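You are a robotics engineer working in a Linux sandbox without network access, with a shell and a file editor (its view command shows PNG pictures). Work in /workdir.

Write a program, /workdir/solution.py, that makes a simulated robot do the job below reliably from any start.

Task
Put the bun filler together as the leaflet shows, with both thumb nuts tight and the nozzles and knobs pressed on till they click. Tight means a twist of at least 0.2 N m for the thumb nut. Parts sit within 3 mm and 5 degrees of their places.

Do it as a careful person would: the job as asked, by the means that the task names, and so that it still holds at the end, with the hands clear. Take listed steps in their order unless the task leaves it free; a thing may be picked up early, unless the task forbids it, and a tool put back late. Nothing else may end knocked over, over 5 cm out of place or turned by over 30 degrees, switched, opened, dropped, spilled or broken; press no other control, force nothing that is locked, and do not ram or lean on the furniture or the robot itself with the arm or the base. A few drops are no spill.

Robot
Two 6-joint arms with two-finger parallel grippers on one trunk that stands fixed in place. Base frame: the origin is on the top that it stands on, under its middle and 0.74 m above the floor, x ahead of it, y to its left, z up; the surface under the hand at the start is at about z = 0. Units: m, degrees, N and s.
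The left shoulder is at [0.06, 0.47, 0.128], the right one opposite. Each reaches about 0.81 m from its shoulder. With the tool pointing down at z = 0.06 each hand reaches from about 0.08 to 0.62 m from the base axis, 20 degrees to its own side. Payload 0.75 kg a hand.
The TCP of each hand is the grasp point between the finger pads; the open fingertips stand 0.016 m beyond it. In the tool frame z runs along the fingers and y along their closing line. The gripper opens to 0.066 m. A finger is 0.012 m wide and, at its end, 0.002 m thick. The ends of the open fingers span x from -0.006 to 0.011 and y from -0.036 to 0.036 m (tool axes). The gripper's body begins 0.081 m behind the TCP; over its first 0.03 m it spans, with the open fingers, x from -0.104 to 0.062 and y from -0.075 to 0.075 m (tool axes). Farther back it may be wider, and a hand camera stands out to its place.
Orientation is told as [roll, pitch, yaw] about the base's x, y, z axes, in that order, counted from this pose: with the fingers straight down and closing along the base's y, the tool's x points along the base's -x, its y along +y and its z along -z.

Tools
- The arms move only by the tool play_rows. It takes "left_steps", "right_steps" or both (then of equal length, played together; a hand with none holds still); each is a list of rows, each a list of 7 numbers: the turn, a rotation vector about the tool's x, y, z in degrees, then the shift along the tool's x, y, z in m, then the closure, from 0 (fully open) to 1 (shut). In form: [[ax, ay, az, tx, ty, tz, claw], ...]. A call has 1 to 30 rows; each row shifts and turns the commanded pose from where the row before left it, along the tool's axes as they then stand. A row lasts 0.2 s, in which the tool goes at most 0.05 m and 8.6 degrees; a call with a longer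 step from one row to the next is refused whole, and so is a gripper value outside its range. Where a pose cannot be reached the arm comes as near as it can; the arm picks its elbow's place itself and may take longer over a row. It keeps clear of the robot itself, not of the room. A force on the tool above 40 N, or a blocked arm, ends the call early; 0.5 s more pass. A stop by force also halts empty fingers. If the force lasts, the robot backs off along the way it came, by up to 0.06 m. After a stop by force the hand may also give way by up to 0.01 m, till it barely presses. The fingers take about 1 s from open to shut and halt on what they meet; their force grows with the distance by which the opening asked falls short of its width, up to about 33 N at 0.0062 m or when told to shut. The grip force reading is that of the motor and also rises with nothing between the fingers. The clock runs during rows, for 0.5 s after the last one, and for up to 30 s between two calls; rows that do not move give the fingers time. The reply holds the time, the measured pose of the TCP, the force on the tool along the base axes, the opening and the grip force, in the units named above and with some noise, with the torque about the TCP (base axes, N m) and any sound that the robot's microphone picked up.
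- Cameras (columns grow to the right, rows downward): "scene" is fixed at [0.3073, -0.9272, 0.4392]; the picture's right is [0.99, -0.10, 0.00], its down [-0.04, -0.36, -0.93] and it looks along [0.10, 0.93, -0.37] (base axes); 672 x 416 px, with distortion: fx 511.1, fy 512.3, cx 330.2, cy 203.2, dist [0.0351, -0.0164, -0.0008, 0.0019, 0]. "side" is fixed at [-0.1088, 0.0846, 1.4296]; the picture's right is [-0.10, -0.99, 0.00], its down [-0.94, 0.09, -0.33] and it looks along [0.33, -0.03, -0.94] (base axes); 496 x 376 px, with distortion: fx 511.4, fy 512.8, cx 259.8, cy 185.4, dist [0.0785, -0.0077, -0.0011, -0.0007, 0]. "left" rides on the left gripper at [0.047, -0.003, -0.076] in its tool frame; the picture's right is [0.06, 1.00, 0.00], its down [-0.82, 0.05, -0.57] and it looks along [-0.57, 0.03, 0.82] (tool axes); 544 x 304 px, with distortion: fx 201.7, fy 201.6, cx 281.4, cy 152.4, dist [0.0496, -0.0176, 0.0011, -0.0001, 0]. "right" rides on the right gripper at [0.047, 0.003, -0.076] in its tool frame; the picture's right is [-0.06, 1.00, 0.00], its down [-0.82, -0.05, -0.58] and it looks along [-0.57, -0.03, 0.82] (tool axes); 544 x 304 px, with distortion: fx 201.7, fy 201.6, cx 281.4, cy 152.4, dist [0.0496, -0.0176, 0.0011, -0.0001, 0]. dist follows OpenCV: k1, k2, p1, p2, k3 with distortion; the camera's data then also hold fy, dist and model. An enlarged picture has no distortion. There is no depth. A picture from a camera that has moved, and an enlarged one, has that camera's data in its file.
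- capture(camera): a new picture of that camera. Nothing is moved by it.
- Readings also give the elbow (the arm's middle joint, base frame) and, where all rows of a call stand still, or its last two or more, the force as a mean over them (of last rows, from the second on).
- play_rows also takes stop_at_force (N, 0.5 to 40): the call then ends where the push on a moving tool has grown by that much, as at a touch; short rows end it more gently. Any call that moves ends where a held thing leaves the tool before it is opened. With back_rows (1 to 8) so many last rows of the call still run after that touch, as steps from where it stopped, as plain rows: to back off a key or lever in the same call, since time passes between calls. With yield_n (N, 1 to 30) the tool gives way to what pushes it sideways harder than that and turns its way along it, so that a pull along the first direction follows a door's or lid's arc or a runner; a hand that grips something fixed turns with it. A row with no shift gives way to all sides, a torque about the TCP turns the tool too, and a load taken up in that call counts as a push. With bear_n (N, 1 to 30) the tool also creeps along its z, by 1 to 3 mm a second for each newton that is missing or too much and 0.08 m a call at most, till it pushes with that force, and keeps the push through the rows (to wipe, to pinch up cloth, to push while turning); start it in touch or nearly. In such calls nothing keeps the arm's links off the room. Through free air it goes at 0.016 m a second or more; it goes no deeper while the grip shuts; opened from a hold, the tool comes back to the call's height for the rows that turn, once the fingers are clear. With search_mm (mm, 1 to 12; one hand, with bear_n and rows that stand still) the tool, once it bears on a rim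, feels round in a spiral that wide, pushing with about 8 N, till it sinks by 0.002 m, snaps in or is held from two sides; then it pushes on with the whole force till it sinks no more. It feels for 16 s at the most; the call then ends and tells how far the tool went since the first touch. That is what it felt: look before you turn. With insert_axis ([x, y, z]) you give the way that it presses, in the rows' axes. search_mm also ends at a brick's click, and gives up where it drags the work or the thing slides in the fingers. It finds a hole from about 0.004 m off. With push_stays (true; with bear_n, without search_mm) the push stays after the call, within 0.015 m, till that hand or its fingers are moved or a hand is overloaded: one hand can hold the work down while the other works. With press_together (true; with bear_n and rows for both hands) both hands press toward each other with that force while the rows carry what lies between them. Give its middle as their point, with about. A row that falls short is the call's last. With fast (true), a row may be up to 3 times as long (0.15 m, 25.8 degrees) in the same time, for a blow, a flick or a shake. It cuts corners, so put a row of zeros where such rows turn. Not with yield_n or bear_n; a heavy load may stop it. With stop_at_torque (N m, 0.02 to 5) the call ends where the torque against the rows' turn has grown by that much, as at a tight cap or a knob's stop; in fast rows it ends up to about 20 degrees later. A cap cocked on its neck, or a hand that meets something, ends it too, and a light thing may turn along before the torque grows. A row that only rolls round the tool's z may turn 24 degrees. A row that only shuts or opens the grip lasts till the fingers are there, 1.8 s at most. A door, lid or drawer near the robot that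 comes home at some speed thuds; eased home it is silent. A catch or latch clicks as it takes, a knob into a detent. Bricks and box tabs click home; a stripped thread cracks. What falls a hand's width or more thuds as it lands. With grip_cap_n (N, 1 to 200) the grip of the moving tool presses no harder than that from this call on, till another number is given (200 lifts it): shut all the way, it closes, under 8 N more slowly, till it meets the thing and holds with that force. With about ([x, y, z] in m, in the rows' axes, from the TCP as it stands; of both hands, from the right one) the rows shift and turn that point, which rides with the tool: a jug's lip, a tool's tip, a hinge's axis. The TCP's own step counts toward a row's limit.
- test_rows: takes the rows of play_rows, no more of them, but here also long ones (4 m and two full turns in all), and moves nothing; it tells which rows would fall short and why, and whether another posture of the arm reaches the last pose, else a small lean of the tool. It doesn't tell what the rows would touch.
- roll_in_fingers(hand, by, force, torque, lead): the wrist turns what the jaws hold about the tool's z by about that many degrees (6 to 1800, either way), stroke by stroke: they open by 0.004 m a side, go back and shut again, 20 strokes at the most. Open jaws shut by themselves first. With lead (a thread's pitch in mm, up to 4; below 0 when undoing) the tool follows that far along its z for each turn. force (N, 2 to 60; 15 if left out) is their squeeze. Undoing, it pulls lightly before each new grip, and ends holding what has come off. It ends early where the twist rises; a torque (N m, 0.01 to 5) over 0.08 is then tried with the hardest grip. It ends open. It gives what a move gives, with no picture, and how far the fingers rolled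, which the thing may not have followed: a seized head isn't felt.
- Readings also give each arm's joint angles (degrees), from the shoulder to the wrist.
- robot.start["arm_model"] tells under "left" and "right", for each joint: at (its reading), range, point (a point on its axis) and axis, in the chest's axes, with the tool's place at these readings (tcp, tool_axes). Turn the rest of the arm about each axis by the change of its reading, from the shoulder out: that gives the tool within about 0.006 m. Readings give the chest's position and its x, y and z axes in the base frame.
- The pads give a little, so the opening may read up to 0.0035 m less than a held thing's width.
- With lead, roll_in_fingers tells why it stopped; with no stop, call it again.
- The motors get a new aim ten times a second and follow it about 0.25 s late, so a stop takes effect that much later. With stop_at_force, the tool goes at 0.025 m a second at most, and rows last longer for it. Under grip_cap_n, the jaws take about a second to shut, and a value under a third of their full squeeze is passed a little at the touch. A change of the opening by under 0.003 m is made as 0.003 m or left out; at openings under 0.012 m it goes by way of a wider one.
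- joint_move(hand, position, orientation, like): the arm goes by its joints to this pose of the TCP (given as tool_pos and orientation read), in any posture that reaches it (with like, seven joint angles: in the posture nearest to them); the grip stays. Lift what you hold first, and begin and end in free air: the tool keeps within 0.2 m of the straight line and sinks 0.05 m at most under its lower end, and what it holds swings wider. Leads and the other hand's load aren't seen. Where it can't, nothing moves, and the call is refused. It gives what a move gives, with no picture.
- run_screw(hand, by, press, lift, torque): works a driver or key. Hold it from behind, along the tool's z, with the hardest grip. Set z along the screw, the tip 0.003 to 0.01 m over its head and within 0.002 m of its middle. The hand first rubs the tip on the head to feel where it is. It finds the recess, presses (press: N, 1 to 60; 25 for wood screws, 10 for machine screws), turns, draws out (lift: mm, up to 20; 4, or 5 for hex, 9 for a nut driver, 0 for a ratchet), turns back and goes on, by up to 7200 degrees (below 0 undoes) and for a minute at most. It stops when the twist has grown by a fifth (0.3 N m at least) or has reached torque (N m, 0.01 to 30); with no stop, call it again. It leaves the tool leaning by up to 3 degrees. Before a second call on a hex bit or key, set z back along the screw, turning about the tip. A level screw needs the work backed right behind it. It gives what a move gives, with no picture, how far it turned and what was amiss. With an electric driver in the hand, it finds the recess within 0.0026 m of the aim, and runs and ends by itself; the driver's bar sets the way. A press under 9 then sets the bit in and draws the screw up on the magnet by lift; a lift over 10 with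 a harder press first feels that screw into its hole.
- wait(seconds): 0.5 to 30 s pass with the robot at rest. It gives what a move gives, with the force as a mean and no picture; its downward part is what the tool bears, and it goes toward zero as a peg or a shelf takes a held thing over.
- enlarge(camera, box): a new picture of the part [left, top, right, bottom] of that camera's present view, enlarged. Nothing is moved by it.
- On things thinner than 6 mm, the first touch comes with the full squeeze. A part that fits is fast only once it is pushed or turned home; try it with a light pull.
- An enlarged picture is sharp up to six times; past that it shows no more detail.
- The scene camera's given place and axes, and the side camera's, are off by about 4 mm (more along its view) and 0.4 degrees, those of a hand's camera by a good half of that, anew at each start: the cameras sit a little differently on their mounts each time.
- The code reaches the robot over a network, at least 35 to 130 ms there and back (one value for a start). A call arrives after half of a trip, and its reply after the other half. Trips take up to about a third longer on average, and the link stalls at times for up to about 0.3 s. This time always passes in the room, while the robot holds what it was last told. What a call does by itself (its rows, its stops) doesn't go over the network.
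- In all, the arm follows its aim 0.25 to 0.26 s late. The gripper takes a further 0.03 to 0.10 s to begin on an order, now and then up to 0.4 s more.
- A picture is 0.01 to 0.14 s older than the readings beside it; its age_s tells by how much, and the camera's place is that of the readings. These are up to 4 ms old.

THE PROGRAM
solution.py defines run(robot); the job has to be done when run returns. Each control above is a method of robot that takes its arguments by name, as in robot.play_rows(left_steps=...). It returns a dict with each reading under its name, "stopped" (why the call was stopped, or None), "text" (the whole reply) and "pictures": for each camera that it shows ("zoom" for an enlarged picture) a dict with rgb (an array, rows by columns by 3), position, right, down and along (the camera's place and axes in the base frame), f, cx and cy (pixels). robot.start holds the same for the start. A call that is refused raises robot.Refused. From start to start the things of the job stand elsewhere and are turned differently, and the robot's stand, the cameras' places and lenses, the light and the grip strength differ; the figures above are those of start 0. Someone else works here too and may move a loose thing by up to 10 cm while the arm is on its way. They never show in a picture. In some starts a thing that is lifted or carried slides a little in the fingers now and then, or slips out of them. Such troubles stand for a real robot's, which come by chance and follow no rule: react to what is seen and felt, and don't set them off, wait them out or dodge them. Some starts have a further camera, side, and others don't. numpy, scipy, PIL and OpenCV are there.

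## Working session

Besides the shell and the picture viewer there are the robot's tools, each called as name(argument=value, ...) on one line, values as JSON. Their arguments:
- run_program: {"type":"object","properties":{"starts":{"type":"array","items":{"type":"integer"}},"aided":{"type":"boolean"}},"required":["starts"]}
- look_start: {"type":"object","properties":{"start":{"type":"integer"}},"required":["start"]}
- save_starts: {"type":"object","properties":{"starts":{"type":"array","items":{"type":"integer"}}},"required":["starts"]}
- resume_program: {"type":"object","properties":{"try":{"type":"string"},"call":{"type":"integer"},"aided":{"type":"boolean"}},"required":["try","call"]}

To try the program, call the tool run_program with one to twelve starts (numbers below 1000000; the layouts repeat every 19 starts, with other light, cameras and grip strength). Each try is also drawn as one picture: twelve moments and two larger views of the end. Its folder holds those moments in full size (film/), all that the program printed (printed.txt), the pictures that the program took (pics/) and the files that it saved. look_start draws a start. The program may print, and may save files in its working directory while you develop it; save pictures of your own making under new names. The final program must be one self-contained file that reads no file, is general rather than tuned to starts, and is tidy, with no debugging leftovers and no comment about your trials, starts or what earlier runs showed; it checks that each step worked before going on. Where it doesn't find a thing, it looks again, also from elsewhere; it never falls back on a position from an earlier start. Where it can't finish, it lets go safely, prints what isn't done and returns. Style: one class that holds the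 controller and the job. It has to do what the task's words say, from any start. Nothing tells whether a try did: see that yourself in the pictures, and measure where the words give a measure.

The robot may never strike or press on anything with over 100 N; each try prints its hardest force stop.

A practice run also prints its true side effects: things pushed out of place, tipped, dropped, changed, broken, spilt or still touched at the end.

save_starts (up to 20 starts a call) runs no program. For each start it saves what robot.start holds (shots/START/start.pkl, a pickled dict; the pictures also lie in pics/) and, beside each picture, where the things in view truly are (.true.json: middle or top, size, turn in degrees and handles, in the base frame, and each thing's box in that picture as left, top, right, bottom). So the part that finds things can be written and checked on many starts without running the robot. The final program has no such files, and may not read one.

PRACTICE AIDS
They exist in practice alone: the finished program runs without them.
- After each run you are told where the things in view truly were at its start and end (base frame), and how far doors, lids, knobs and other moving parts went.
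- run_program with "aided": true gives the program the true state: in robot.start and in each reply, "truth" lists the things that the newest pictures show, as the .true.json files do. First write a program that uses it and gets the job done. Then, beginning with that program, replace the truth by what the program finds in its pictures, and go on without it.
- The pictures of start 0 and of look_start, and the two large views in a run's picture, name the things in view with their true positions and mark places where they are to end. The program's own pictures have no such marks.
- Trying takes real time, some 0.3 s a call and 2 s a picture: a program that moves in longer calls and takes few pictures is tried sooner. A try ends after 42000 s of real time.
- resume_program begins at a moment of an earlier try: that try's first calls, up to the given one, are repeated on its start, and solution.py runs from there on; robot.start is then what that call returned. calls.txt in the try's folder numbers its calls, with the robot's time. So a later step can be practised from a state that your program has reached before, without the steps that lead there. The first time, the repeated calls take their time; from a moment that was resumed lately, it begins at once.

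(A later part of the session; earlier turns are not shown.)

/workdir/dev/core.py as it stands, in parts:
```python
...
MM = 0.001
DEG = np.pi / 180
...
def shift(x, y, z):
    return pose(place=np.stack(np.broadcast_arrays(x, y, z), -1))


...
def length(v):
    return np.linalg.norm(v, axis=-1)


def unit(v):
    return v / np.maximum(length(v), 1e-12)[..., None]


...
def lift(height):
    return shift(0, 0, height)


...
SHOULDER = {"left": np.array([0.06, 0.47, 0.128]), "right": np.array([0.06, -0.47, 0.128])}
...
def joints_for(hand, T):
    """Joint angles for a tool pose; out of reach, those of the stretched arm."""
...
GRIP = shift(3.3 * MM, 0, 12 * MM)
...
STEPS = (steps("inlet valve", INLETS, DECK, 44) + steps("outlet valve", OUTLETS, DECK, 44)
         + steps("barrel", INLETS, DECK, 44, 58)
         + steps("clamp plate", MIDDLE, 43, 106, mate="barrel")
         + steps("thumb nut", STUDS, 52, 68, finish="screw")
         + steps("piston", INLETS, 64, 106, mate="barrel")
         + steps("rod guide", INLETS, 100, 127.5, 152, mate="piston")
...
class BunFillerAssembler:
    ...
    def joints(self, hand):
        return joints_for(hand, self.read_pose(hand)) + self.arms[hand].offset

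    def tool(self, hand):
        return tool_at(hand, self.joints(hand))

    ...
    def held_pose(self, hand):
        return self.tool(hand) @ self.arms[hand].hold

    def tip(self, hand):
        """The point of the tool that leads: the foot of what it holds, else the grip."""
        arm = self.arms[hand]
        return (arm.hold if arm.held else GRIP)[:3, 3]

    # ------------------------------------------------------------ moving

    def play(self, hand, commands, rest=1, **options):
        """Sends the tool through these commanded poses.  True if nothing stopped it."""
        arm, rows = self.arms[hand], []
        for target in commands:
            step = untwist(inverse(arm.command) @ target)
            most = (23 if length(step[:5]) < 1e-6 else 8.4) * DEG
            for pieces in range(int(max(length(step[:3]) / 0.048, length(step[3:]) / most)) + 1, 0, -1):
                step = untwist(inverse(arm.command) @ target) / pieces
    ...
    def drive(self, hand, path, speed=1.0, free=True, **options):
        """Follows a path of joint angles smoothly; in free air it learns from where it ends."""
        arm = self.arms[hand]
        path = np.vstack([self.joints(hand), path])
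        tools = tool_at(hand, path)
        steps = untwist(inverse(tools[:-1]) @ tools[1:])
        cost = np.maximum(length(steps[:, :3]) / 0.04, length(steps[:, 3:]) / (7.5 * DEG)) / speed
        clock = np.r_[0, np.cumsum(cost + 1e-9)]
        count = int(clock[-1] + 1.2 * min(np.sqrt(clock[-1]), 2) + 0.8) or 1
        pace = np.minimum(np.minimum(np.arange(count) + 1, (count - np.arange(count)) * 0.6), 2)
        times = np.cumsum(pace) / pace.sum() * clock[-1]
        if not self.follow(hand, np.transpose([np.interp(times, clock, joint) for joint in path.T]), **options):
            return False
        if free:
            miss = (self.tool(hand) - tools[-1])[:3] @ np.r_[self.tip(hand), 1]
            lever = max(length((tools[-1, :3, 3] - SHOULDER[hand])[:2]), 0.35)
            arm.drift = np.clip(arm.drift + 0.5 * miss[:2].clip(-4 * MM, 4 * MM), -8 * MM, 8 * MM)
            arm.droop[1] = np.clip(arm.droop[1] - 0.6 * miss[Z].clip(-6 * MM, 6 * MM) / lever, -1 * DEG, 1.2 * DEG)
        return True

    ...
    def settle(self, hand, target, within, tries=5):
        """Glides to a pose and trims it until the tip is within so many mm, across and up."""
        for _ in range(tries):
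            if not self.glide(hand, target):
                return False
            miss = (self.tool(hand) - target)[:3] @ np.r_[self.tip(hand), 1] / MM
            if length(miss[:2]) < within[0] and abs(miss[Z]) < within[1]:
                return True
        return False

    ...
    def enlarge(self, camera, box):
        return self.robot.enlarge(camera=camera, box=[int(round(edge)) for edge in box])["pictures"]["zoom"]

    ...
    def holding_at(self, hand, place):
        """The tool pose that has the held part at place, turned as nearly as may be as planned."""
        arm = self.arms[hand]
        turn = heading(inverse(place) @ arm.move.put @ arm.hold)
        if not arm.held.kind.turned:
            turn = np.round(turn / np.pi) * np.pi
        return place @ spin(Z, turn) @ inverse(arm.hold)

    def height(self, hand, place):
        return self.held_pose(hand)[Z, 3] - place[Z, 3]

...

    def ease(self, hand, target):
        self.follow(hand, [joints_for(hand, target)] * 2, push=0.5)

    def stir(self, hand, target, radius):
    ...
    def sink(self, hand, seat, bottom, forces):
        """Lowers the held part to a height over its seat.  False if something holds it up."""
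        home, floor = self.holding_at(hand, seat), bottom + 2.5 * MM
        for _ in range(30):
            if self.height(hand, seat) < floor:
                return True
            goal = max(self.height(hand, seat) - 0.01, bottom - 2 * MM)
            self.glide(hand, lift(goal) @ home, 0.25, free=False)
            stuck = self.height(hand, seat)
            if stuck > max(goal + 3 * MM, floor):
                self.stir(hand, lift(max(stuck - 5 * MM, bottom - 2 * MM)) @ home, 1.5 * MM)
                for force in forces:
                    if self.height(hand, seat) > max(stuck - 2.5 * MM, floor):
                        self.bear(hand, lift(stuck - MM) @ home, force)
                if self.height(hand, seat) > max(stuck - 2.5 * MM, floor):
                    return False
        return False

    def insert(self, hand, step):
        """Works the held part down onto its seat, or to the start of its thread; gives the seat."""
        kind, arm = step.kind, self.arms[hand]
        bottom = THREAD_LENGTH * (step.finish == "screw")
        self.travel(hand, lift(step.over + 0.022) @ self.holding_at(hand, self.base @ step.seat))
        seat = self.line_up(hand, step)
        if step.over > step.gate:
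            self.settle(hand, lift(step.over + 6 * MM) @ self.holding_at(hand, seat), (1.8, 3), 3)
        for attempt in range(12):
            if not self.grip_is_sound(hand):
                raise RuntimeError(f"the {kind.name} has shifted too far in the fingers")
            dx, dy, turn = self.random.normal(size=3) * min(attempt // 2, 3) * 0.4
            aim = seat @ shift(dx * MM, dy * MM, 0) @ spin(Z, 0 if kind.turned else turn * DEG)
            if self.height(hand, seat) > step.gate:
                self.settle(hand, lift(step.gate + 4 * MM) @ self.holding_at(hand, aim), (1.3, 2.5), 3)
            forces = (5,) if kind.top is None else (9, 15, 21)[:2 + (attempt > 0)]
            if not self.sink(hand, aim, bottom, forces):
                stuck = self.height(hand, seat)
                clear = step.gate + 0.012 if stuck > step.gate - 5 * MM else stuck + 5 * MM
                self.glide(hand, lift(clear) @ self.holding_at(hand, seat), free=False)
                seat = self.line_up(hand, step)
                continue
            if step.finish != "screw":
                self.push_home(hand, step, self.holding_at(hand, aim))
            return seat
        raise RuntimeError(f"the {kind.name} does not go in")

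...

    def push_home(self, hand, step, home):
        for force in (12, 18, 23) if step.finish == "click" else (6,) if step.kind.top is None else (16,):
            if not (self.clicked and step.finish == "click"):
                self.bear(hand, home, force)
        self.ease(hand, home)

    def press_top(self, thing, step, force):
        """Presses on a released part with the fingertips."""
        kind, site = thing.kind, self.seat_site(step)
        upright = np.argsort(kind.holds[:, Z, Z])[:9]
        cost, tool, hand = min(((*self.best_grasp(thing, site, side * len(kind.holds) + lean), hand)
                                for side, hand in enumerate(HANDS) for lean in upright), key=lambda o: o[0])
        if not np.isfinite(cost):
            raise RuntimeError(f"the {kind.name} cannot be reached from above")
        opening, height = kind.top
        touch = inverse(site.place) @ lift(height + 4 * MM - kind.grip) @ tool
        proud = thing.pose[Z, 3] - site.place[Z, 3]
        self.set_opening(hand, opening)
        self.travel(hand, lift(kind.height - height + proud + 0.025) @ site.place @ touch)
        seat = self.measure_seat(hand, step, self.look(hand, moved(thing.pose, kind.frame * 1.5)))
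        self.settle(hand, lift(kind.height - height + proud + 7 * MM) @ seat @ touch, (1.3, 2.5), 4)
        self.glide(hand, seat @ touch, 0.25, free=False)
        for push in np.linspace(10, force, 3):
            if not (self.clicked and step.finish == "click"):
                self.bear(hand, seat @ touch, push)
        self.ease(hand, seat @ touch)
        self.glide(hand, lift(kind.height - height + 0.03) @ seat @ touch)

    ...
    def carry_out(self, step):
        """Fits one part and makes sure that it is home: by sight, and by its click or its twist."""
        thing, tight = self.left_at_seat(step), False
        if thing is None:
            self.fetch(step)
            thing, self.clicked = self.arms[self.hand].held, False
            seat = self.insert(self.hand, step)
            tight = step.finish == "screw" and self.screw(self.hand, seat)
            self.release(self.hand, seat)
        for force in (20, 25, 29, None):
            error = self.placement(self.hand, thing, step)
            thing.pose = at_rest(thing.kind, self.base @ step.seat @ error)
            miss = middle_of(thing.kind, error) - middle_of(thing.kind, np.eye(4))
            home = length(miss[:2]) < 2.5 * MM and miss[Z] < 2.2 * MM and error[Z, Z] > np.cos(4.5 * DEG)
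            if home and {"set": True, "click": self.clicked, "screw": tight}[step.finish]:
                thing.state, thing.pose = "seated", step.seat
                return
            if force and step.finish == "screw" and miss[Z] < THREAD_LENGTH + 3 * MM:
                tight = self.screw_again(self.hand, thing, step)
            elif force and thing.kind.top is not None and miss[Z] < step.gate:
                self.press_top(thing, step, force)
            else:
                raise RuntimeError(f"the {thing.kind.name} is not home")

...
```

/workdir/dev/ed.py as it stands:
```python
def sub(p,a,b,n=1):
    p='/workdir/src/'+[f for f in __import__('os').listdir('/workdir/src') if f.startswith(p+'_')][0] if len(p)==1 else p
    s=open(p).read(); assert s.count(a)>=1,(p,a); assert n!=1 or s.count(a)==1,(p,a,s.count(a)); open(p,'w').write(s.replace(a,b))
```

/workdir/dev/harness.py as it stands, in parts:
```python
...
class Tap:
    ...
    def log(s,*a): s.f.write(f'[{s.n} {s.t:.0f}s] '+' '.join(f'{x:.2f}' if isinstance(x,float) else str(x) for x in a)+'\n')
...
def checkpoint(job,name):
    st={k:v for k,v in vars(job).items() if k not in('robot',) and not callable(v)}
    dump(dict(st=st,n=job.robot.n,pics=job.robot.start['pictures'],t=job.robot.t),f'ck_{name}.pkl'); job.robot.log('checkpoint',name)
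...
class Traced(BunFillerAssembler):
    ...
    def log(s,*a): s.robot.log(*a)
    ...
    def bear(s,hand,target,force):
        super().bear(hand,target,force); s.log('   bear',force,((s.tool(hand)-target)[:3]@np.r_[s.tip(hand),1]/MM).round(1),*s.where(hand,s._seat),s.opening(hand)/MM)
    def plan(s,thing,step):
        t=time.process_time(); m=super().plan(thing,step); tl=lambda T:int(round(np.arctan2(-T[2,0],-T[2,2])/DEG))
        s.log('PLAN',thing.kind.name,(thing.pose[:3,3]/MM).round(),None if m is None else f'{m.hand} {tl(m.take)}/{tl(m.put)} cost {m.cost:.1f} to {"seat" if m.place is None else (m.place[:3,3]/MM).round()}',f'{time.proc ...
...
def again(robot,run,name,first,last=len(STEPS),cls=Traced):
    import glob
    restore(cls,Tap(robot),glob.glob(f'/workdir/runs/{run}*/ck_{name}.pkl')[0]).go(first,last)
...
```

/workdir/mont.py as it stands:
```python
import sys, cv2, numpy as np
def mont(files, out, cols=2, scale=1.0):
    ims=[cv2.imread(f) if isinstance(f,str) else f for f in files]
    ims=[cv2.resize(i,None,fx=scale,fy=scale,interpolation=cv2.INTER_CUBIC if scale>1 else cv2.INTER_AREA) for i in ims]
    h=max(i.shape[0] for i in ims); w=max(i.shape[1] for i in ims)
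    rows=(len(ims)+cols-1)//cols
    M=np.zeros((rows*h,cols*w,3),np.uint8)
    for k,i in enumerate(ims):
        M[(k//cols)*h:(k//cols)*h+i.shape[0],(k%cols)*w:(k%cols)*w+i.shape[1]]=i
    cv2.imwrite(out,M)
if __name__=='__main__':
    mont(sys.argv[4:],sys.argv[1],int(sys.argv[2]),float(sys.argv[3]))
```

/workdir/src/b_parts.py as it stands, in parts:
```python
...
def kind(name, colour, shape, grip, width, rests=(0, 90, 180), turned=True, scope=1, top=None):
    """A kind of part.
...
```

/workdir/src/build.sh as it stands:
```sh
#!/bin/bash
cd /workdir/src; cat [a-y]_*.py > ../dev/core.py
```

```bash
cd /workdir && ./lg 029 0 | grep -E "checkpoint" | tr '\n' ' '; echo; ./lg 029 1 | grep -E "checkpoint" | tr '\n' ' '; cat > solution.py <<'E'
import sys; sys.path.insert(0,'/workdir/dev')
from harness import *
def run(robot): again(robot,'029_start1','13',14)
E
cat dev/dbg.py | head -40; ls runs/029_start1
```

```text
[68 104s] checkpoint bearings [123 198s] checkpoint search [153 242s] checkpoint 0 [189 289s] checkpoint 1 [226 344s] checkpoint 2 [343 513s] checkpoint 3 [372 550s] checkpoint 4 [411 605s] checkpoint 5 [439 639s] checkpoint 6 [1559 2320s] checkpoint end 
[69 107s] checkpoint bearings [118 184s] checkpoint search [144 227s] checkpoint 0 [177 272s] checkpoint 1 [209 318s] checkpoint 2 [237 357s] checkpoint 3 [279 424s] checkpoint 4 [306 458s] checkpoint 5 [337 499s] checkpoint 6 [534 858s] checkpoint 7 [643 1124s] checkpoint 8 [685 1190s] checkpoint 9 [739 1277s] checkpoint 10 [771 1318s] checkpoint 11 [801 1359s] checkpoint 12 [834 1404s] checkpoint 13 [1223 1978s] checkpoint end from core import *
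import sys; sys.path.insert(0,'/workdir')
from mont import mont
np.set_printoptions(precision=2,suppress=True,linewidth=200)
def show(T): x=untwist(T); return np.r_[x[:3]/MM,x[3:]/DEG].round(2)
def overlay(found,k=-1,scale=1,crop=None,gamma=0.7):
    p=found.probes[k]; im=np.ascontiguousarray((255*(p.tile.rgb[:,:,::-1].clip(0,255)/255)**gamma).astype(np.uint8))
    uv=pixels(p.tile,moved(inverse(p.view.pose)@found.pose,p.points))[0]
    if crop: lo,hi=uv.min(0)-10,uv.max(0)+10; scale=min(crop/(hi-lo).max(),5)
    im=cv2.resize(im,None,fx=scale,fy=scale,interpolation=cv2.INTER_CUBIC); uv=(uv+.5)*scale-.5
    for a,h in zip(uv,p.hit): cv2.circle(im,tuple((a*16).round().astype(int)),11,(0,255,0) if h>.4 else (0,0,255),-1,cv2.LINE_AA,4)
    if crop: lo=np.maximum(lo*scale,0).astype(int); im=im[lo[1]:lo[1]+crop,lo[0]:lo[0]+crop]
    return im
def reading(r,h): return pose(Rotation.from_euler('xyz',r[h+'_orientation'],degrees=True).as_matrix(),r[h+'_tool_pos'])@DOWN
calls.txt
ck_0.pkl
ck_1.pkl
ck_10.pkl
ck_11.pkl
ck_12.pkl
ck_13.pkl
ck_2.pkl
ck_3.pkl
ck_4.pkl
ck_5.pkl
ck_6.pkl
ck_7.pkl
ck_8.pkl
ck_9.pkl
ck_bearings.pkl
ck_end.pkl
ck_search.pkl
dbg
film
film.png
log.txt
pics
printed.txt
solution.py
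texts.txt
```

resume_program(try="029_start1", call=834, aided=true)

```text
start 1: the program ran to its end; ended at 1899 s after 323 calls; force stops 0; side effects: none; picture: runs/030_start1/film.png
truly, at the start (base frame, m): filler base middle [0.348, 0.02, 0.076], turned -90.0 degrees; inlet valve middle [0.078, 0.018, 0.011], turned 62.0 degrees; outlet valve middle [0.233, -0.157, 0.011], turned -95.0 degrees; pump barrel middle [0.468, 0.396, 0.035], turned -179.0 degrees; piston middle [0.447, -0.284, 0.044], turned -8.0 degrees; rod guide middle [0.098, -0.147, 0.008], turned -172.0 degrees; inlet valve middle [0.332, -0.217, 0.011], turned -8.0 degrees; outlet valve middle [0.459, -0.119, 0.011], turned 118.0 degrees; pump barrel middle [0.312, 0.318, 0.035], turned -24.0 degrees; piston middle [0.449, 0.033, 0.044], turned -173.0 degrees; rod guide middle [0.059, -0.079, 0.008], turned -20.0 degrees; clamp plate middle [0.211, 0.349, 0.005], turned 92.0 degrees; push bar middle [0.395, 0.283, 0.007], turned -76.0 degrees; hopper lid middle [0.589, 0.316, 0.018], turned -136.0 degrees; thumb nut middle [0.341, -0.307, 0.011], turned -43.0 degrees; nozzle middle [0.164, -0.216, 0.018], turned 174.0 degrees
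truly, at the end (base frame, m): filler base middle [0.347, 0.02, 0.076], turned -90.0 degrees; inlet valve middle [0.364, -0.067, 0.047], turned 137.0 degrees; pump barrel middle [0.364, -0.014, 0.071], turned 137.0 degrees; piston middle [0.364, -0.014, 0.108], turned 27.0 degrees; rod guide middle [0.364, -0.014, 0.108], turned 163.0 degrees; inlet valve middle [0.364, -0.014, 0.047], turned 7.0 degrees; outlet valve middle [0.308, -0.067, 0.047], turned 44.0 degrees; pump barrel middle [0.364, -0.068, 0.071], turned -52.0 degrees; piston middle [0.364, -0.068, 0.108], turned 163.0 degrees; rod guide middle [0.364, -0.068, 0.108], turned -49.0 degrees; clamp plate middle [0.366, -0.041, 0.048], turned 90.0 degrees; push bar middle [0.364, -0.042, 0.135], turned -88.0 degrees; hopper lid middle [0.352, 0.132, 0.161], turned -166.0 degrees; thumb nut middle [0.365, -0.125, 0.063], turned -8.0 degrees; nozzle middle [0.308, -0.013, 0.071], turned -77.0 degrees; thumb nut middle [0.365, 0.045, 0.063], turned 16.0 degrees
Setback: the nozzle is not home
```

```bash
cd /workdir && ./lg 030 | grep -E "STEP|PLAN|SINK|PLACED|PRINT|STOP|TEXT|bear|hold |DONE|FAILED" | cut -c1-170
```

```text
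[834 1405s] STEP 14 knob
[834 1405s] PLAN knob [241. 8. -1.] right 15/15 cost 5.2 to seat 0s
[834 1405s] PLAN knob [366. -384. 1.] right 15/15 cost 5.2 to seat 0s
[846 1421s] measure_hold fit q0.66 e95 [0.3 0.2 -0.5 0.3 -0.2 -0.]
[846 1421s] measure_hold seek q0.66 e95 [0.3 0.2 -0.6 0.3 -0.2 -0.]
[846 1421s] hold [2.5 0.1 11.2] axis [-14.8 0.6] w 20.20
[849 1426s] measure_hold fit q0.62 e190 [-0.1 0. -0. 0.1 0.5 0.]
[849 1426s] measure_hold seek q0.62 e190 [-0.2 0.1 -0. 0.2 0.5 0.]
[849 1426s] hold [2.6 0.1 11.1] axis [-15.3 0.3] w 20.20
[855 1436s] bear 9 [-2.8 -2.9 0.8] [2.9 -2.8 8.9] F [-4.9, -5.7, 8.2] 20.20
[856 1438s] bear 15 [-2.5 -3.8 0.5] [3.8 -2.6 8.6] F [0.3, 1.5, 19.5] 20.20
[856 1438s] SINK False [3.8 -2.6 8.6] F [0.3, 1.5, 19.5]
[859 1439s] measure_hold fit q0.62 e183 [0.3 0.1 0.3 0.7 -2.5 -0.]
[859 1439s] measure_hold seek q0.61 e182 [0.3 0.1 0.3 0.7 -2.6 -0.]
[859 1439s] hold [2.6 0.2 10.8] axis [-12.7 0.4] w 20.20
[864 1448s] SINK True [-0. 0.8 2.2] F [4.9, 8.1, 9.8]
[865 1450s] bear 12 [0.6 -0.4 1.9] [0.4 0.6 1.9] F [8.1, 12.8, 23.8] 20.20
[866 1452s] TEXT ['heard: snap'] ['heard']
[866 1452s] bear 18 [-1.3 -2.7 0.8] [2.6 -1.3 0.8] F [1.1, 1.9, 21.8] 20.20
[873 1460s] PLACED knob [-0.4 -0.4 -0.3 -0.3 1.8 0.] clicked True 
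[873 1460s] STEP 15 knob
[873 1460s] PLAN knob [241. 8. -1.] right 5/5 cost 3.6 to seat 0s
[885 1474s] measure_hold fit q0.72 e90 [-0. 0.4 0.7 0.3 -0.2 0.]
[885 1474s] measure_hold seek q0.72 e90 [-0. 0.4 0.7 0.3 -0.2 0.]
[885 1474s] hold [2.9 0.1 13.3] axis [-4.8 -0.4] w 19.80
[888 1477s] measure_hold fit q0.54 e180 [-0. -0.2 0.2 -0.2 -0.2 -0.]
[888 1477s] measure_hold seek q0.55 e180 [-0. -0.2 0.2 -0.2 -0.2 -0.]
[888 1477s] hold [3.1 0.2 13.] axis [-5. -0.2] w 19.80
[895 1491s] TEXT ['heard: snap'] ['heard']
[895 1491s] bear 9 [-0. -2. 0.1] [2. -0. 2.6] F [-3.6, -3.4, 7.4] 19.80
[896 1493s] bear 15 [-0.2 -2. -0.1] [2. -0.2 2.5] F [3.4, 5.9, 23.4] 19.80
[896 1493s] SINK False [2. -0.2 2.5] F [3.4, 5.9, 23.4]
[899 1494s] measure_hold fit q0.69 e180 [0.1 0.3 0.3 1.8 -0.6 0.]
[899 1494s] measure_hold seek q0.69 e180 [0.1 0.3 0.3 1.9 -0.6 0.]
[899 1494s] hold [3.1 0.2 12.8] axis [-3. -0.1] w 19.80
[899 1494s] SINK True [2. 0.7 2.4] F [-9.9, -12.2, -6.2]
[906 1504s] PLACED knob [-0.1 0.6 -0.2 -0.8 0.7 -0.] clicked True truth push bar [-4. 23. -15.] tilt 0
[906 1504s] STEP 16 nozzle
[906 1504s] PLAN nozzle [202. -221. 17.] right -40/50 cost 19.4 to [230. 225. 0.] 1s
[906 1504s] PLAN nozzle [546. -325. 16.] right 0/0 cost 22.4 to [213. -121. 18.] 1s
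[918 1522s] measure_hold fit q0.41 e149 [-0.4 0.1 0.4 0.7 -0. -0.]
[918 1522s] measure_hold seek q0.41 e149 [-0.4 0.1 0.4 0.8 -0.1 0.]
[918 1522s] hold [2.9 -0.1 11.9] axis [-49. -2.] w 34.60
[921 1532s] measure_hold fit q0.63 e147 [0.4 -0.2 -0. -1.4 0.3 -0.]
[921 1532s] measure_hold seek q0.63 e147 [0.4 -0.2 -0. -1.5 0.3 -0.]
[921 1532s] hold [2.6 0.1 12.3] axis [-49.4 -0.6] w 34.20
[924 1538s] PLAN nozzle [219. 228. 0.] left 20/20 cost 4.1 to seat 0s
[924 1538s] PLAN nozzle [546. -325. 16.] right 0/0 cost 22.3 to [234. 17. 18.] 1s
[936 1557s] measure_hold fit q0.50 e174 [0.1 -0.3 0.8 -0.5 0.2 0.]
[936 1557s] measure_hold seek q0.50 e174 [0.1 -0.3 0.8 -0.5 0.2 0.]
[936 1557s] hold [3. 0.1 11.4] axis [-19.9 0.2] w 34.20
[939 1562s] measure_hold fit q0.43 e335 [0.3 -0.1 -0.3 -0.1 -0.3 0.]
[939 1562s] measure_hold seek q0.45 e336 [0.4 -0. -0.3 0.4 -1.4 -0.]
[939 1562s] hold [3. 0.3 11.8] axis [-19.7 -0.] w 33.80
[946 1574s] bear 9 [-0.1 0.3 -1.8] [-0.3 -0.1 3.2] F [4.4, -2.6, 10.2] 33.80
[948 1578s] SINK True [0. 0.9 1.] F [1.1, -2.4, 12.9]
[949 1580s] TEXT ['heard: snap'] ['heard']
[949 1580s] bear 12 [-0. 0.5 -0.2] [-0.5 -0. -0.2] F [7.2, -10.1, 16.3] 33.80
[956 1588s] PLACED nozzle [-0.1 1. -0. 1.3 -0.6 0.] clicked True truth nozzle [-4. -2. 1.] tilt 2
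[956 1588s] STEP 17 nozzle
[956 1588s] PLAN nozzle [546. -325. 16.] right 0/0 cost 22.8 to [234. 17. 18.] 1s
[969 1610s] measure_hold fit q0.52 e146 [0.7 -0.3 -0. -0.5 -0.5 0.]
[969 1610s] measure_hold seek q0.52 e146 [0.8 -0.3 -0. -0.6 -0.6 0.]
[969 1610s] hold [3.2 0.2 11.] axis [89. 1.] w 34.20
[972 1620s] measure_hold fit q0.46 e146 [-0.2 0. 0.1 -0.2 -0.3 0.]
[972 1620s] measure_hold seek q0.39 e147 [-0.2 0.2 0.1 0.8 0. 0.]
[972 1620s] hold [3.3 0.1 10.7] axis [89. 0.8] w 34.20
[975 1625s] PLAN nozzle [228. 10. 17.] left -40/50 cost 19.8 to [180. -225. 0.] 1s
[985 1642s] measure_hold fit q0.45 e154 [-0. -0.1 -0.4 0.2 0. 0.]
[985 1642s] measure_hold seek q0.45 e154 [0. -0.1 -0.4 0.2 0.1 0.]
[985 1642s] hold [3.8 -0.1 11.4] axis [-49.2 -1.5] w 34.60
[987 1649s] measure_hold fit q0.68 e153 [0.1 -0.1 0.1 -0.7 -0.4 0.]
[987 1649s] measure_hold seek q0.68 e153 [0.2 -0.2 0.1 -0.7 -0.4 0.]
[987 1649s] hold [3.7 -0. 11.4] axis [-48.8 -0.8] w 34.60
[990 1655s] PLAN nozzle [187. -225. 0.] right 15/15 cost 4.6 to seat 1s
[1000 1670s] measure_hold fit q0.49 e175 [0.2 0.5 -0.2 -0. 1. -0.]
[1000 1670s] measure_hold seek q0.49 e172 [0.2 0.5 -0.2 -0.2 1.2 -0.]
[1000 1670s] hold [2.6 -0.1 12.3] axis [-16. -1.4] w 34.60
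[1003 1673s] measure_hold fit q0.50 e351 [-0.2 -0.2 0.6 0.3 -0.1 0.]
[1003 1673s] measure_hold seek q0.50 e346 [0. -0.5 0.7 -1.4 -2. 0.]
[1003 1673s] hold [2.8 -0.1 11.7] axis [-15.7 -1.4] w 34.60
[1012 1688s] bear 9 [-0.3 -0.7 -1.] [0.7 -0.3 4.9] F [5.9, 9.5, 4.1] 34.60
[1013 1689s] bear 15 [-2.1 -2.9 -3.4] [2.9 -2.1 2.6] F [7.8, 8.4, 12.6] 34.20
[1015 1694s] SINK True [2.3 -1.9 2.3] F [-1.5, -4.6, 9.3]
[1016 1695s] bear 12 [-1.9 -2.5 2.2] [2.5 -1.9 2.2] F [5.1, 7.6, 19.3] 34.20
[1017 1697s] bear 18 [-1.8 -2.7 2.] [2.7 -1.8 2.] F [9.1, 9.7, 25.1] 34.20
[1018 1699s] bear 23 [-2. -2.7 1.9] [2.7 -2. 1.9] F [8.3, 7.3, 22.4] 34.20
[1025 1708s] PLACED nozzle [-4.2 2.6 -1.7 8.8 6.6 0.] clicked False truth outlet valve [-5. -1. -23.] tilt 1
[1032 1719s] bear 10.00 [0.8 -0.4 3.] None F [7.1, 4.9, 18.1] 14.80
[1033 1721s] bear 15.00 [0.5 -0.7 2.8] None F [12.5, 11.5, 25.6] 14.80
[1034 1723s] bear 20.00 [0.4 -0.9 2.7] None F [14.0, 13.1, 29.0] 15.10
[1040 1730s] PLACED nozzle [-4.2 2.6 -2. 7.3 5.8 0.] clicked False truth outlet valve [-5. -1. -23.] tilt 1
[1048 1742s] bear 10.00 [1.5 -0.3 2.6] None F [6.5, 5.7, 17.1] 14.80
[1049 1744s] bear 17.50 [0.9 -1.3 2.] None F [9.6, 5.4, 21.7] 15.50
[1050 1746s] bear 25.00 [0.7 -1.7 2.] None F [15.5, 11.2, 30.8] 15.50
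[1056 1754s] PLACED nozzle [-2.9 2.2 -1.2 7.6 2.8 -0.] clicked False truth outlet valve [-5. -1. -23.] tilt 1
[1064 1766s] bear 10.00 [-0.7 -1. 2.1] None F [2.1, -0.6, 13.8] 14.40
[1065 1768s] bear 19.50 [-1.6 -2.2 1.2] None F [10.1, 7.8, 26.4] 15.10
[1066 1770s] bear 29.00 [-4.6 -4.3 -0.5] None F [12.9, 8.6, 33.9] 15.80
[1072 1778s] PLACED nozzle [-0.7 0.7 0.8 2.3 0.6 0.] clicked False truth outlet valve [-5. -1. -23.] tilt 1
[1072 1778s] PRINT Setback: the nozzle is not home
[1075 1782s] STEP 17 nozzle
[1075 1782s] PLAN nozzle [313. -65. 37.] right 20/20 cost 5.4 to seat 1s
[1084 1793s] measure_hold fit q0.39 e160 [1.5 0.9 0.1 1.6 -1.1 0.]
[1084 1793s] measure_hold seek q0.46 e163 [2. 1.3 0.2 4. -4.9 0.]
[1084 1793s] hold [2.6 -0.2 11.3] axis [-14.1 -1.3] w 33.80
[1087 1795s] measure_hold fit q0.44 e329 [-0. -0. 0. -0.1 -0.4 0.]
[1087 1795s] measure_hold seek q0.44 e329 [-0. -0. 0.1 0. -0.6 0.]
[1087 1795s] hold [2.7 -0.2 11.2] axis [-13.8 -1.] w 33.80
[1094 1807s] bear 9 [0.3 0.3 -0.8] [-0.3 0.3 4.2] F [6.5, 7.7, 11.0] 33.80
[1095 1808s] bear 15 [-0.4 -0.2 -1.8] [0.2 -0.4 3.2] F [7.1, 6.4, 10.8] 33.80
[1098 1814s] bear 9 [-0.2 0. 0.7] [-0. -0.2 2.7] F [2.9, 4.3, 10.8] 33.80
[1099 1816s] bear 15 [-0.9 -0.5 -0.8] [0.5 -0.9 1.3] F [6.0, 4.9, 13.8] 33.50
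[1099 1816s] SINK True [0.5 -0.9 1.3] F [6.0, 4.9, 13.8]
[1100 1818s] bear 12 [-0.9 -0.3 1.2] [0.3 -0.9 1.2] F [3.6, 4.0, 17.7] 33.50
[1101 1819s] bear 18 [-0.8 -0.5 1.2] [0.5 -0.8 1.2] F [10.2, 9.3, 23.8] 33.50
[1102 1821s] bear 23 [-0.6 -0.6 0.9] [0.6 -0.6 1.] F [15.3, 16.3, 27.2] 33.50
[1109 1830s] PLACED nozzle [-1.8 1.2 -0.8 4.3 1.7 0.] clicked False truth outlet valve [-5. -1. -23.] tilt 1
[1116 1842s] bear 10.00 [0.1 0.7 3.] None F [6.3, 6.7, 16.0] 13.30
[1117 1843s] bear 15.00 [-1.2 -2.2 1.1] None F [8.9, 7.8, 22.5] 14.80
[1118 1845s] bear 20.00 [-1.7 -2.6 0.6] None F [9.6, 9.9, 31.5] 14.80
[1119 1846s] TEXT ['heard: snap'] ['heard']
[1124 1853s] PLACED nozzle [-0.7 0.6 -0.1 2.6 0.3 0.] clicked True truth outlet valve [-5. -1. -23.] tilt 1
[1124 1853s] STEP 18 lid
[1124 1853s] PLAN lid [595. 318. 4.] left 5/5 cost 2.4 to seat 0s
[1138 1872s] measure_hold fit q0.83 e86 [0.4 -0.1 0.1 -0.2 -0. 0.]
[1138 1872s] measure_hold seek q0.83 e87 [0.4 -0.1 0.1 -0.3 -0. 0.]
[1138 1872s] hold [2.6 0.1 10.8] axis [-4.8 -0.5] w 21.60
[1141 1877s] measure_hold fit q0.74 e170 [-0.1 -0.1 -0. -0.2 -0. -0.]
[1141 1877s] measure_hold seek q0.75 e172 [-0.1 -0.1 -0. -0.2 0. -0.]
[1141 1877s] hold [2.6 0. 10.8] axis [-4.7 -0.3] w 21.60
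[1145 1883s] SINK True [-0.7 0.7 1.3] F [9.2, -11.3, 2.4]
[1146 1885s] bear 16 [1.2 1.1 0.7] [-1.1 1.2 0.7] F [6.7, -7.1, 18.3] 21.60
[1153 1894s] PLACED lid [-0.4 0.1 -0.8 -1. -0.1 0.] clicked False truth hopper lid [-3. -2. -0.] tilt 0
[1153 1894s] DONE 19
```

View /workdir/runs/030_start1/film.png

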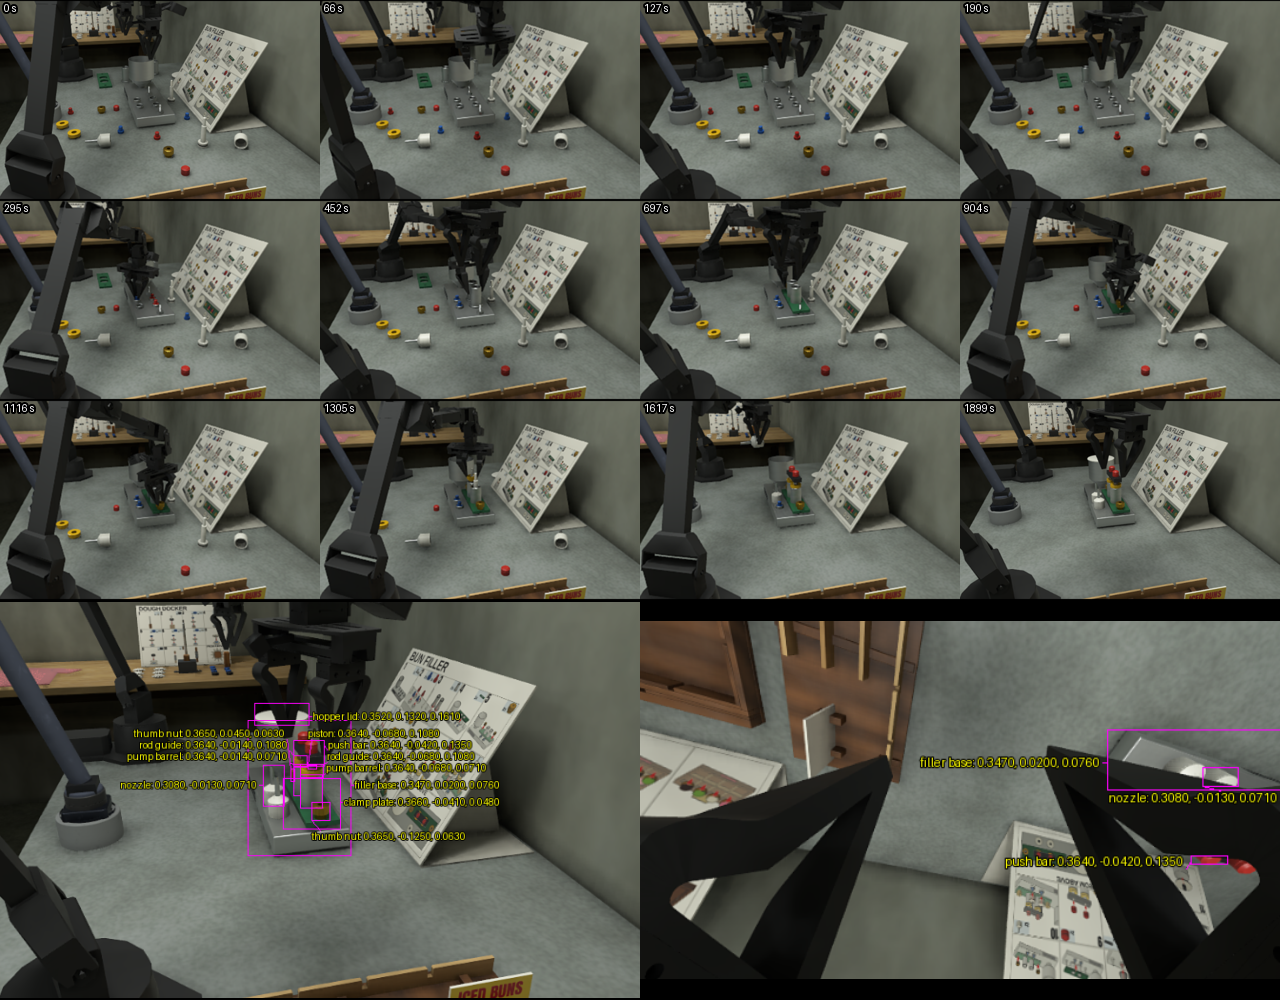

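```bash
cd /workdir && cat > /tmp/e.py <<'E'
from ed import sub
sub('h','''    def ease(self, hand, target):
        self.follow(hand, [joints_for(hand, target)] * 2, push=0.5)
''','''    def press(self, hand, target, force):
        """Pushes ever harder, up to a click, and steers against a slide that would cock the part."""
        aim = target
        for push in np.linspace(5, force, int(force / 3)):
            if self.clicked or not self.follow(hand, [joints_for(hand, aim)], push, rest=2):
                break
            aim = shift(*-0.6 * self.miss(hand, target)[:2].clip(-2 * MM, 2 * MM), 0) @ aim
        self.follow(hand, [joints_for(hand, target)] * 2, push=0.5)
''')
sub('h','''            if self.height(hand, seat) < floor:
                return True
''','''            if self.clicked or self.height(hand, seat) < floor:
                return True
''')
sub('h','''                for force in forces:
                    if self.height(hand, seat) > max(stuck - 2.5 * MM, floor):
                        self.bear(hand, lift(stuck - MM) @ home, force)
                if self.height(hand, seat) > max(stuck - 2.5 * MM, floor):
                    return False
''','''                for force in (*forces, None):
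                    if self.clicked or self.height(hand, seat) < max(stuck - 2.5 * MM, floor):
                        break
                    if force is None:
                        return False
                    self.bear(hand, lift(stuck - MM) @ home, force)
''')
sub('h','''                self.push_home(hand, step, self.holding_at(hand, aim))
''','''                force = 23 if step.finish == "click" else 6 if kind.top is None else 16
                self.press(hand, self.holding_at(hand, aim), force)
''')
sub('h','''    def push_home(self, hand, step, home):
        for force in (12, 18, 23) if step.finish == "click" else (6,) if step.kind.top is None else (16,):
            if not (self.clicked and step.finish == "click"):
                self.bear(hand, home, force)
        self.ease(hand, home)

''','')
sub('h','''        for push in np.linspace(10, force, 3):
            if not (self.clicked and step.finish == "click"):
                self.bear(hand, seat @ touch, push)
        self.ease(hand, seat @ touch)
''','''        self.press(hand, seat @ touch, force)
''')
sub('h','for force in (20, 25, 29, None)','for force in (24, 27, 30, None)')
sub('h','kind, arm = step.kind, self.arms[hand]\n        bottom','kind = step.kind\n        bottom')
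sub('d','''    # ------------------------------------------------------------ moving
''','''    def miss(self, hand, target):
        """How far the tip is from where that tool pose has it."""
        return (self.tool(hand) - target)[:3] @ np.r_[self.tip(hand), 1]

    # ------------------------------------------------------------ moving
''')
sub('d','miss = (self.tool(hand) - tools[-1])[:3] @ np.r_[self.tip(hand), 1]','miss = self.miss(hand, tools[-1])')
sub('d','miss = (self.tool(hand) - target)[:3] @ np.r_[self.tip(hand), 1] / MM','miss = self.miss(hand, target) / MM')
sub('/workdir/dev/harness.py','''    def plan(s,''','''    def press(s,hand,target,force):
        s._pt=target; s._pl=[]
        try: super().press(hand,target,force)
        finally: s._pt=None
        s.log('  PRESS',force,s.clicked,' '.join(s._pl))
    def follow(s,hand,postures,push=0,**o):
        ok=super().follow(hand,postures,push,**o)
        if getattr(s,'_pt',None) is not None: s._pl.append('%.0f:%.1f,%.1f,%.1f/%.0f'%(push,*(s.miss(hand,s._pt)/MM),s.reply[hand+'_force'][2]))
        return ok
    def plan(s,''')
E
PYTHONPATH=dev python /tmp/e.py && bash src/build.sh && ./lg 030 | grep checkpoint | tr '\n' ' '; cat > solution.py <<'E'
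import sys; sys.path.insert(0,'/workdir/dev')
from harness import *
def run(robot): again(robot,'029_start1','13',14,18)
E
```

```text
[873 1460s] checkpoint 14 [906 1504s] checkpoint 15 [956 1588s] checkpoint 16 [1124 1853s] checkpoint 17 [1153 1894s] checkpoint 18 [1157 1899s] checkpoint end 
```

resume_program(try="029_start1", call=834, aided=true)

```text
start 1: the program ran to its end; ended at 1901 s after 343 calls; force stops 2, the hardest at 40 N; side effects: none; picture: runs/031_start1/film.png
truly, at the start (base frame, m): filler base middle [0.348, 0.02, 0.076], turned -90.0 degrees; inlet valve middle [0.078, 0.018, 0.011], turned 62.0 degrees; outlet valve middle [0.233, -0.157, 0.011], turned -95.0 degrees; pump barrel middle [0.468, 0.396, 0.035], turned -179.0 degrees; piston middle [0.447, -0.284, 0.044], turned -8.0 degrees; rod guide middle [0.098, -0.147, 0.008], turned -172.0 degrees; inlet valve middle [0.332, -0.217, 0.011], turned -8.0 degrees; outlet valve middle [0.459, -0.119, 0.011], turned 118.0 degrees; pump barrel middle [0.312, 0.318, 0.035], turned -24.0 degrees; piston middle [0.449, 0.033, 0.044], turned -173.0 degrees; rod guide middle [0.059, -0.079, 0.008], turned -20.0 degrees; clamp plate middle [0.211, 0.349, 0.005], turned 92.0 degrees; push bar middle [0.395, 0.283, 0.007], turned -76.0 degrees; hopper lid middle [0.589, 0.316, 0.018], turned -136.0 degrees; thumb nut middle [0.341, -0.307, 0.011], turned -43.0 degrees; nozzle middle [0.164, -0.216, 0.018], turned 174.0 degrees
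truly, at the end (base frame, m): filler base middle [0.347, 0.02, 0.076], turned -90.0 degrees; outlet valve middle [0.309, -0.013, 0.047], turned -108.0 degrees; pump barrel middle [0.364, -0.014, 0.071], turned 137.0 degrees; piston middle [0.364, -0.014, 0.108], turned 26.0 degrees; rod guide middle [0.364, -0.014, 0.108], turned 164.0 degrees; outlet valve middle [0.308, -0.067, 0.047], turned 44.0 degrees; pump barrel middle [0.364, -0.067, 0.071], turned -52.0 degrees; piston middle [0.365, -0.067, 0.108], turned 163.0 degrees; rod guide middle [0.364, -0.068, 0.108], turned -49.0 degrees; clamp plate middle [0.366, -0.041, 0.048], turned 90.0 degrees; push bar middle [0.364, -0.041, 0.135], turned -88.0 degrees; hopper lid middle [0.589, 0.316, 0.018], turned -136.0 degrees; thumb nut middle [0.365, -0.125, 0.063], turned -8.0 degrees; nozzle middle [0.309, -0.014, 0.07], turned -73.0 degrees; thumb nut middle [0.365, 0.045, 0.063], turned 16.0 degrees; nozzle middle [0.309, -0.068, 0.071], turned 62.0 degrees
Setback: the nozzle is not home
Setback: the nozzle is not where it was
```

```bash
cd /workdir && ./lg 031 | grep -E "STEP|SINK|PLACED|PRINT|STOP|TEXT|bear|PRESS|DONE|FAILED|Error" | cut -c1-230
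```

```text
[834 1405s] STEP 14 knob
[856 1437s] bear 9 [-2.3 -2. 0.6] [2. -2.3 8.4] F [-4.8, -5.0, 8.8] 20.20
[857 1439s] bear 15 [-2.7 -2.5 0.3] [2.6 -2.7 8.] F [5.7, 8.9, 22.8] 20.20
[857 1439s] SINK False [2.6 -2.7 8.] F [5.7, 8.9, 22.8]
[868 1455s] bear 9 [-0.7 -1.7 1.] [1.7 -0.7 3.] F [-4.0, -4.4, 9.3] 20.20
[869 1457s] bear 15 [-0.7 -1.9 0.7] [1.9 -0.7 2.7] F [3.0, 5.5, 20.6] 20.20
[870 1459s] TEXT ['heard: snap'] ['heard']
[870 1459s] bear 21 [-1.5 -3. -0.3] [3. -1.5 1.7] F [3.1, 8.0, 27.7] 20.20
[870 1459s] SINK True [3. -1.5 1.7] F [3.1, 8.0, 27.7]
[871 1460s] PRESS 23 True 0:-0.5,-1.2,1.5/4
[877 1467s] PLACED knob [-0.2 -0.1 -0. -0.6 1.4 0.] clicked True 
[877 1467s] STEP 15 knob
[898 1495s] TEXT ['heard: snap'] ['heard']
[898 1495s] bear 9 [-0.5 -2.2 0.1] [2.2 -0.5 2.1] F [-6.0, -6.5, 8.6] 19.80
[898 1495s] SINK True [2.2 -0.5 2.1] F [-6.0, -6.5, 8.6]
[899 1497s] PRESS 23 True 0:-0.2,-1.0,2.1/3
[905 1504s] PLACED knob [-0.1 0.9 1.1 -0.9 0.6 -0.] clicked True truth push bar [-4. 24. -15.] tilt 0
[905 1504s] STEP 16 nozzle
[946 1574s] bear 9 [0.7 0. 0.3] [-0. 0.7 3.6] F [5.5, -5.9, 11.3] 33.50
[947 1576s] bear 15 [-1.1 1.1 -2.] [-1.1 -1.1 1.3] F [11.0, -14.9, 18.8] 33.50
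[947 1576s] SINK True [-1.1 -1.1 1.3] F [11.0, -14.9, 18.8]
[955 1585s] PRESS 23 False 5:-1.2,1.1,1.4/13 8:-1.1,1.1,1.4/19 11:-1.0,1.1,1.4/15 14:-1.1,1.1,1.2/15 17:-1.0,1.1,1.1/22 20:-1.0,1.2,1.1/26 23:-1.0,1.1,1.0/24 0:-1.0,0.8,1.0/12
[961 1593s] PLACED nozzle [0.8 2.5 -1. 3.4 -2.6 0.] clicked False truth nozzle [-5. 0. 2.] tilt 5
[977 1614s] TEXT ['heard: snap'] ['heard']
[977 1614s] PRESS 24 True 5:0.4,1.6,1.6/8 8:-0.7,1.9,1.0/11 10:-0.9,2.0,0.7/17 13:-0.9,2.0,0.7/16 16:-1.4,2.3,0.4/16 19:-1.4,2.3,0.4/22 21:-1.4,2.3,0.3/23 24:-1.4,2.4,0.3/24 0:-0.0,-0.1,-0.1/11
[982 1620s] PLACED nozzle [-0.5 0.3 0.4 0.5 1. -0.] clicked True truth nozzle [-3. -3. 0.] tilt 1
[982 1620s] STEP 17 nozzle
[1037 1718s] bear 9 [1.1 -0.3 -1.1] [0.3 1.1 3.3] F [5.1, 5.0, 6.1] 33.50
[1038 1720s] bear 15 [-0.7 -1.9 -3.3] [1.9 -0.7 1.] F [10.2, 12.8, 13.9] 33.50
[1038 1720s] SINK True [1.9 -0.7 1.] F [10.2, 12.8, 13.9]
[1046 1730s] PRESS 23 False 5:-0.8,-1.8,1.0/13 8:-0.8,-1.8,1.0/19 11:-0.7,-1.8,1.0/15 14:-0.7,-1.8,1.0/21 17:-0.6,-1.8,1.0/24 20:-0.6,-1.9,1.0/21 23:-0.5,-1.9,0.9/25 0:-0.7,-1.5,0.7/12
[1052 1737s] PLACED nozzle [-4. 2.9 -2. 6.8 5.8 0.] clicked False truth nozzle [-7. -5. 2.] tilt 8
[1066 1756s] STOP stopped in row 2 (right hand): the force on the tool passed its limit at 40 N (the readings are from after the
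[1067 1757s] PRESS 24 False 5:2.1,1.8,4.0/13 8:2.1,1.7,4.0/18 10:2.1,1.1,4.1/19 13:2.0,0.8,4.2/22 16:1.8,0.4,4.6/22 19:0.1,-1.1,4.5/28 21:-0.1,-1.4,4.6/31 24:-0.5,-1.1,4.5/-1 0:2.0,0.2,3.5/9
[1072 1764s] PLACED nozzle [-3.3 2.3 -1.4 4.6 5.1 0.] clicked False truth nozzle [-6. -4. 2.] tilt 7
[1088 1785s] PRESS 27 False 5:0.7,1.5,3.3/15 8:0.9,1.2,3.5/17 10:0.8,1.0,3.5/19 13:-0.2,0.2,3.4/21 16:-0.3,-0.1,3.5/23 19:-0.5,-0.4,3.6/26 22:-0.4,-0.7,4.1/29 24:-1.8,-2.1,3.5/30 27:-2.1,-2.1,3.6/33 0:-2.0,-1.1,3.6/8
[1093 1791s] PLACED nozzle [-4.2 3. -1.9 6.5 6.5 0.] clicked False truth nozzle [-7. -5. 2.] tilt 9
[1107 1810s] STOP stopped in row 3 (right hand): the force on the tool passed its limit at 40 N (the readings are from after the
[1108 1811s] PRESS 30 False 5:0.5,0.7,3.9/12 8:0.6,0.7,3.9/18 11:0.5,0.3,3.9/18 13:0.4,0.2,3.9/22 16:0.2,-0.2,4.1/24 19:0.1,-0.2,4.0/28 22:-0.4,0.1,4.1/0 0:-0.2,-0.1,3.9/8
[1113 1817s] PLACED nozzle [-4.1 2.9 -2.1 7.1 6. 0.] clicked False truth nozzle [-8. -5. 2.] tilt 9
[1113 1817s] PRINT Setback: the nozzle is not home
[1116 1822s] STEP 17 nozzle
[1121 1828s] PRINT Setback: the nozzle is not where it was
[1124 1832s] STEP 17 nozzle
[1128 1835s] PLACED nozzle [-4.1 2.9 -2. 7. 6. -0.] clicked False truth nozzle [-8. -5. 2.] tilt 9
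[1145 1857s] PRESS 24 False 5:0.6,1.4,3.7/15 8:0.7,1.3,3.7/18 10:0.6,1.1,3.8/20 13:0.4,0.5,4.0/22 16:-0.8,-0.6,4.1/24 19:-0.9,-1.1,4.3/27 21:-0.8,-1.2,4.2/29 24:-0.9,-1.4,4.2/32 0:-1.5,-0.7,4.1/8
[1150 1863s] PLACED nozzle [-4.2 2.6 -1.5 6.6 8. 0.] clicked False truth nozzle [-8. -6. 3.] tilt 11
[1167 1886s] TEXT ['heard: snap'] ['heard']
[1167 1886s] PRESS 27 True 5:1.9,2.2,4.2/18 8:2.0,1.8,4.2/18 10:0.8,0.7,4.4/21 13:-3.6,-3.8,1.6/22 16:-6.8,-5.4,-0.2/19 19:-7.1,-5.6,-0.5/22 22:-7.1,-5.7,-0.3/23 24:-7.0,-5.7,-0.4/29 27:-7.1,-5.8,-0.4/29 0:-3.8,-3.1,-1.2/5
[1172 1892s] PLACED nozzle [-0.2 0.5 0.3 -0.3 1.1 -0.] clicked True truth nozzle [-4. -2. 1.] tilt 2
[1172 1892s] DONE 18
```

```bash
cd /workdir && cat > /tmp/e.py <<'E'
from ed import sub
sub('/workdir/dev/harness.py','''    def plan(s,''','''    def insert(s,hand,step):
        if step.finish!='set': checkpoint(s,'pre%d'%[x is step for x in STEPS].index(True))
        return super().insert(hand,step)
    def plan(s,''')
E
PYTHONPATH=dev python /tmp/e.py; cat > dev/x1.py <<'E'
from harness import *
class Watch(Traced):
    def peek(s,hand,tag):
        seat=s._seat; s.robot.enlarge(camera='scene',box=[230,150,400,300])
        tr=s.robot.truth; tr=tr['things'] if isinstance(tr,dict) else tr
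        c=[t for t in tr if t['name']=='nozzle' and length(np.array(t['centre'])[:2]-seat[:2,3])<.02]
        T=s.tool(hand); r=unit((seat[:3,3]-SHOULDER[hand])*(1,1,0)); R=np.array([r,np.cross((0,0,1),r),(0,0,1)])
        if not hasattr(s,'_T0'): s._T0=T; s._q0=s.joints(hand)
        p=(T@np.r_[s.tip(hand),1])[:3]-seat[:3,3]
        s.log('PEEK',tag,'tip',(R@p/MM).round(1),'rot',(R@Rotation.from_matrix(T[:3,:3]@s._T0[:3,:3].T).as_rotvec()/DEG).round(1),'dq',((s.joints(hand)-s._q0)/DEG).round(1),'F',(R@s.reply[hand+'_force']).round(),
              *( ['true',(R@(np.array(c[0]['centre'])-seat[:3,3]+(.004,.002,-.034))/MM).round(1),c[0].get('tilt')] if c else []))
    def follow(s,hand,postures,push=0,**o):
        ok=super().follow(hand,postures,push,**o)
        if getattr(s,'_seat',None) is not None and length((s.tool(hand)@GRIP)[:3,3]-s._seat[:3,3]-(0,0,.02))<.018: s.peek(hand,'%.0f'%np.max(push))
        else: s.__dict__.pop('_T0',None)
        return ok
E
cat > solution.py <<'E'
import sys; sys.path.insert(0,'/workdir/dev')
from x1 import *
def run(robot): again(robot,'029_start1','3',16,18,Watch)
E
```

```text
(no output)
```

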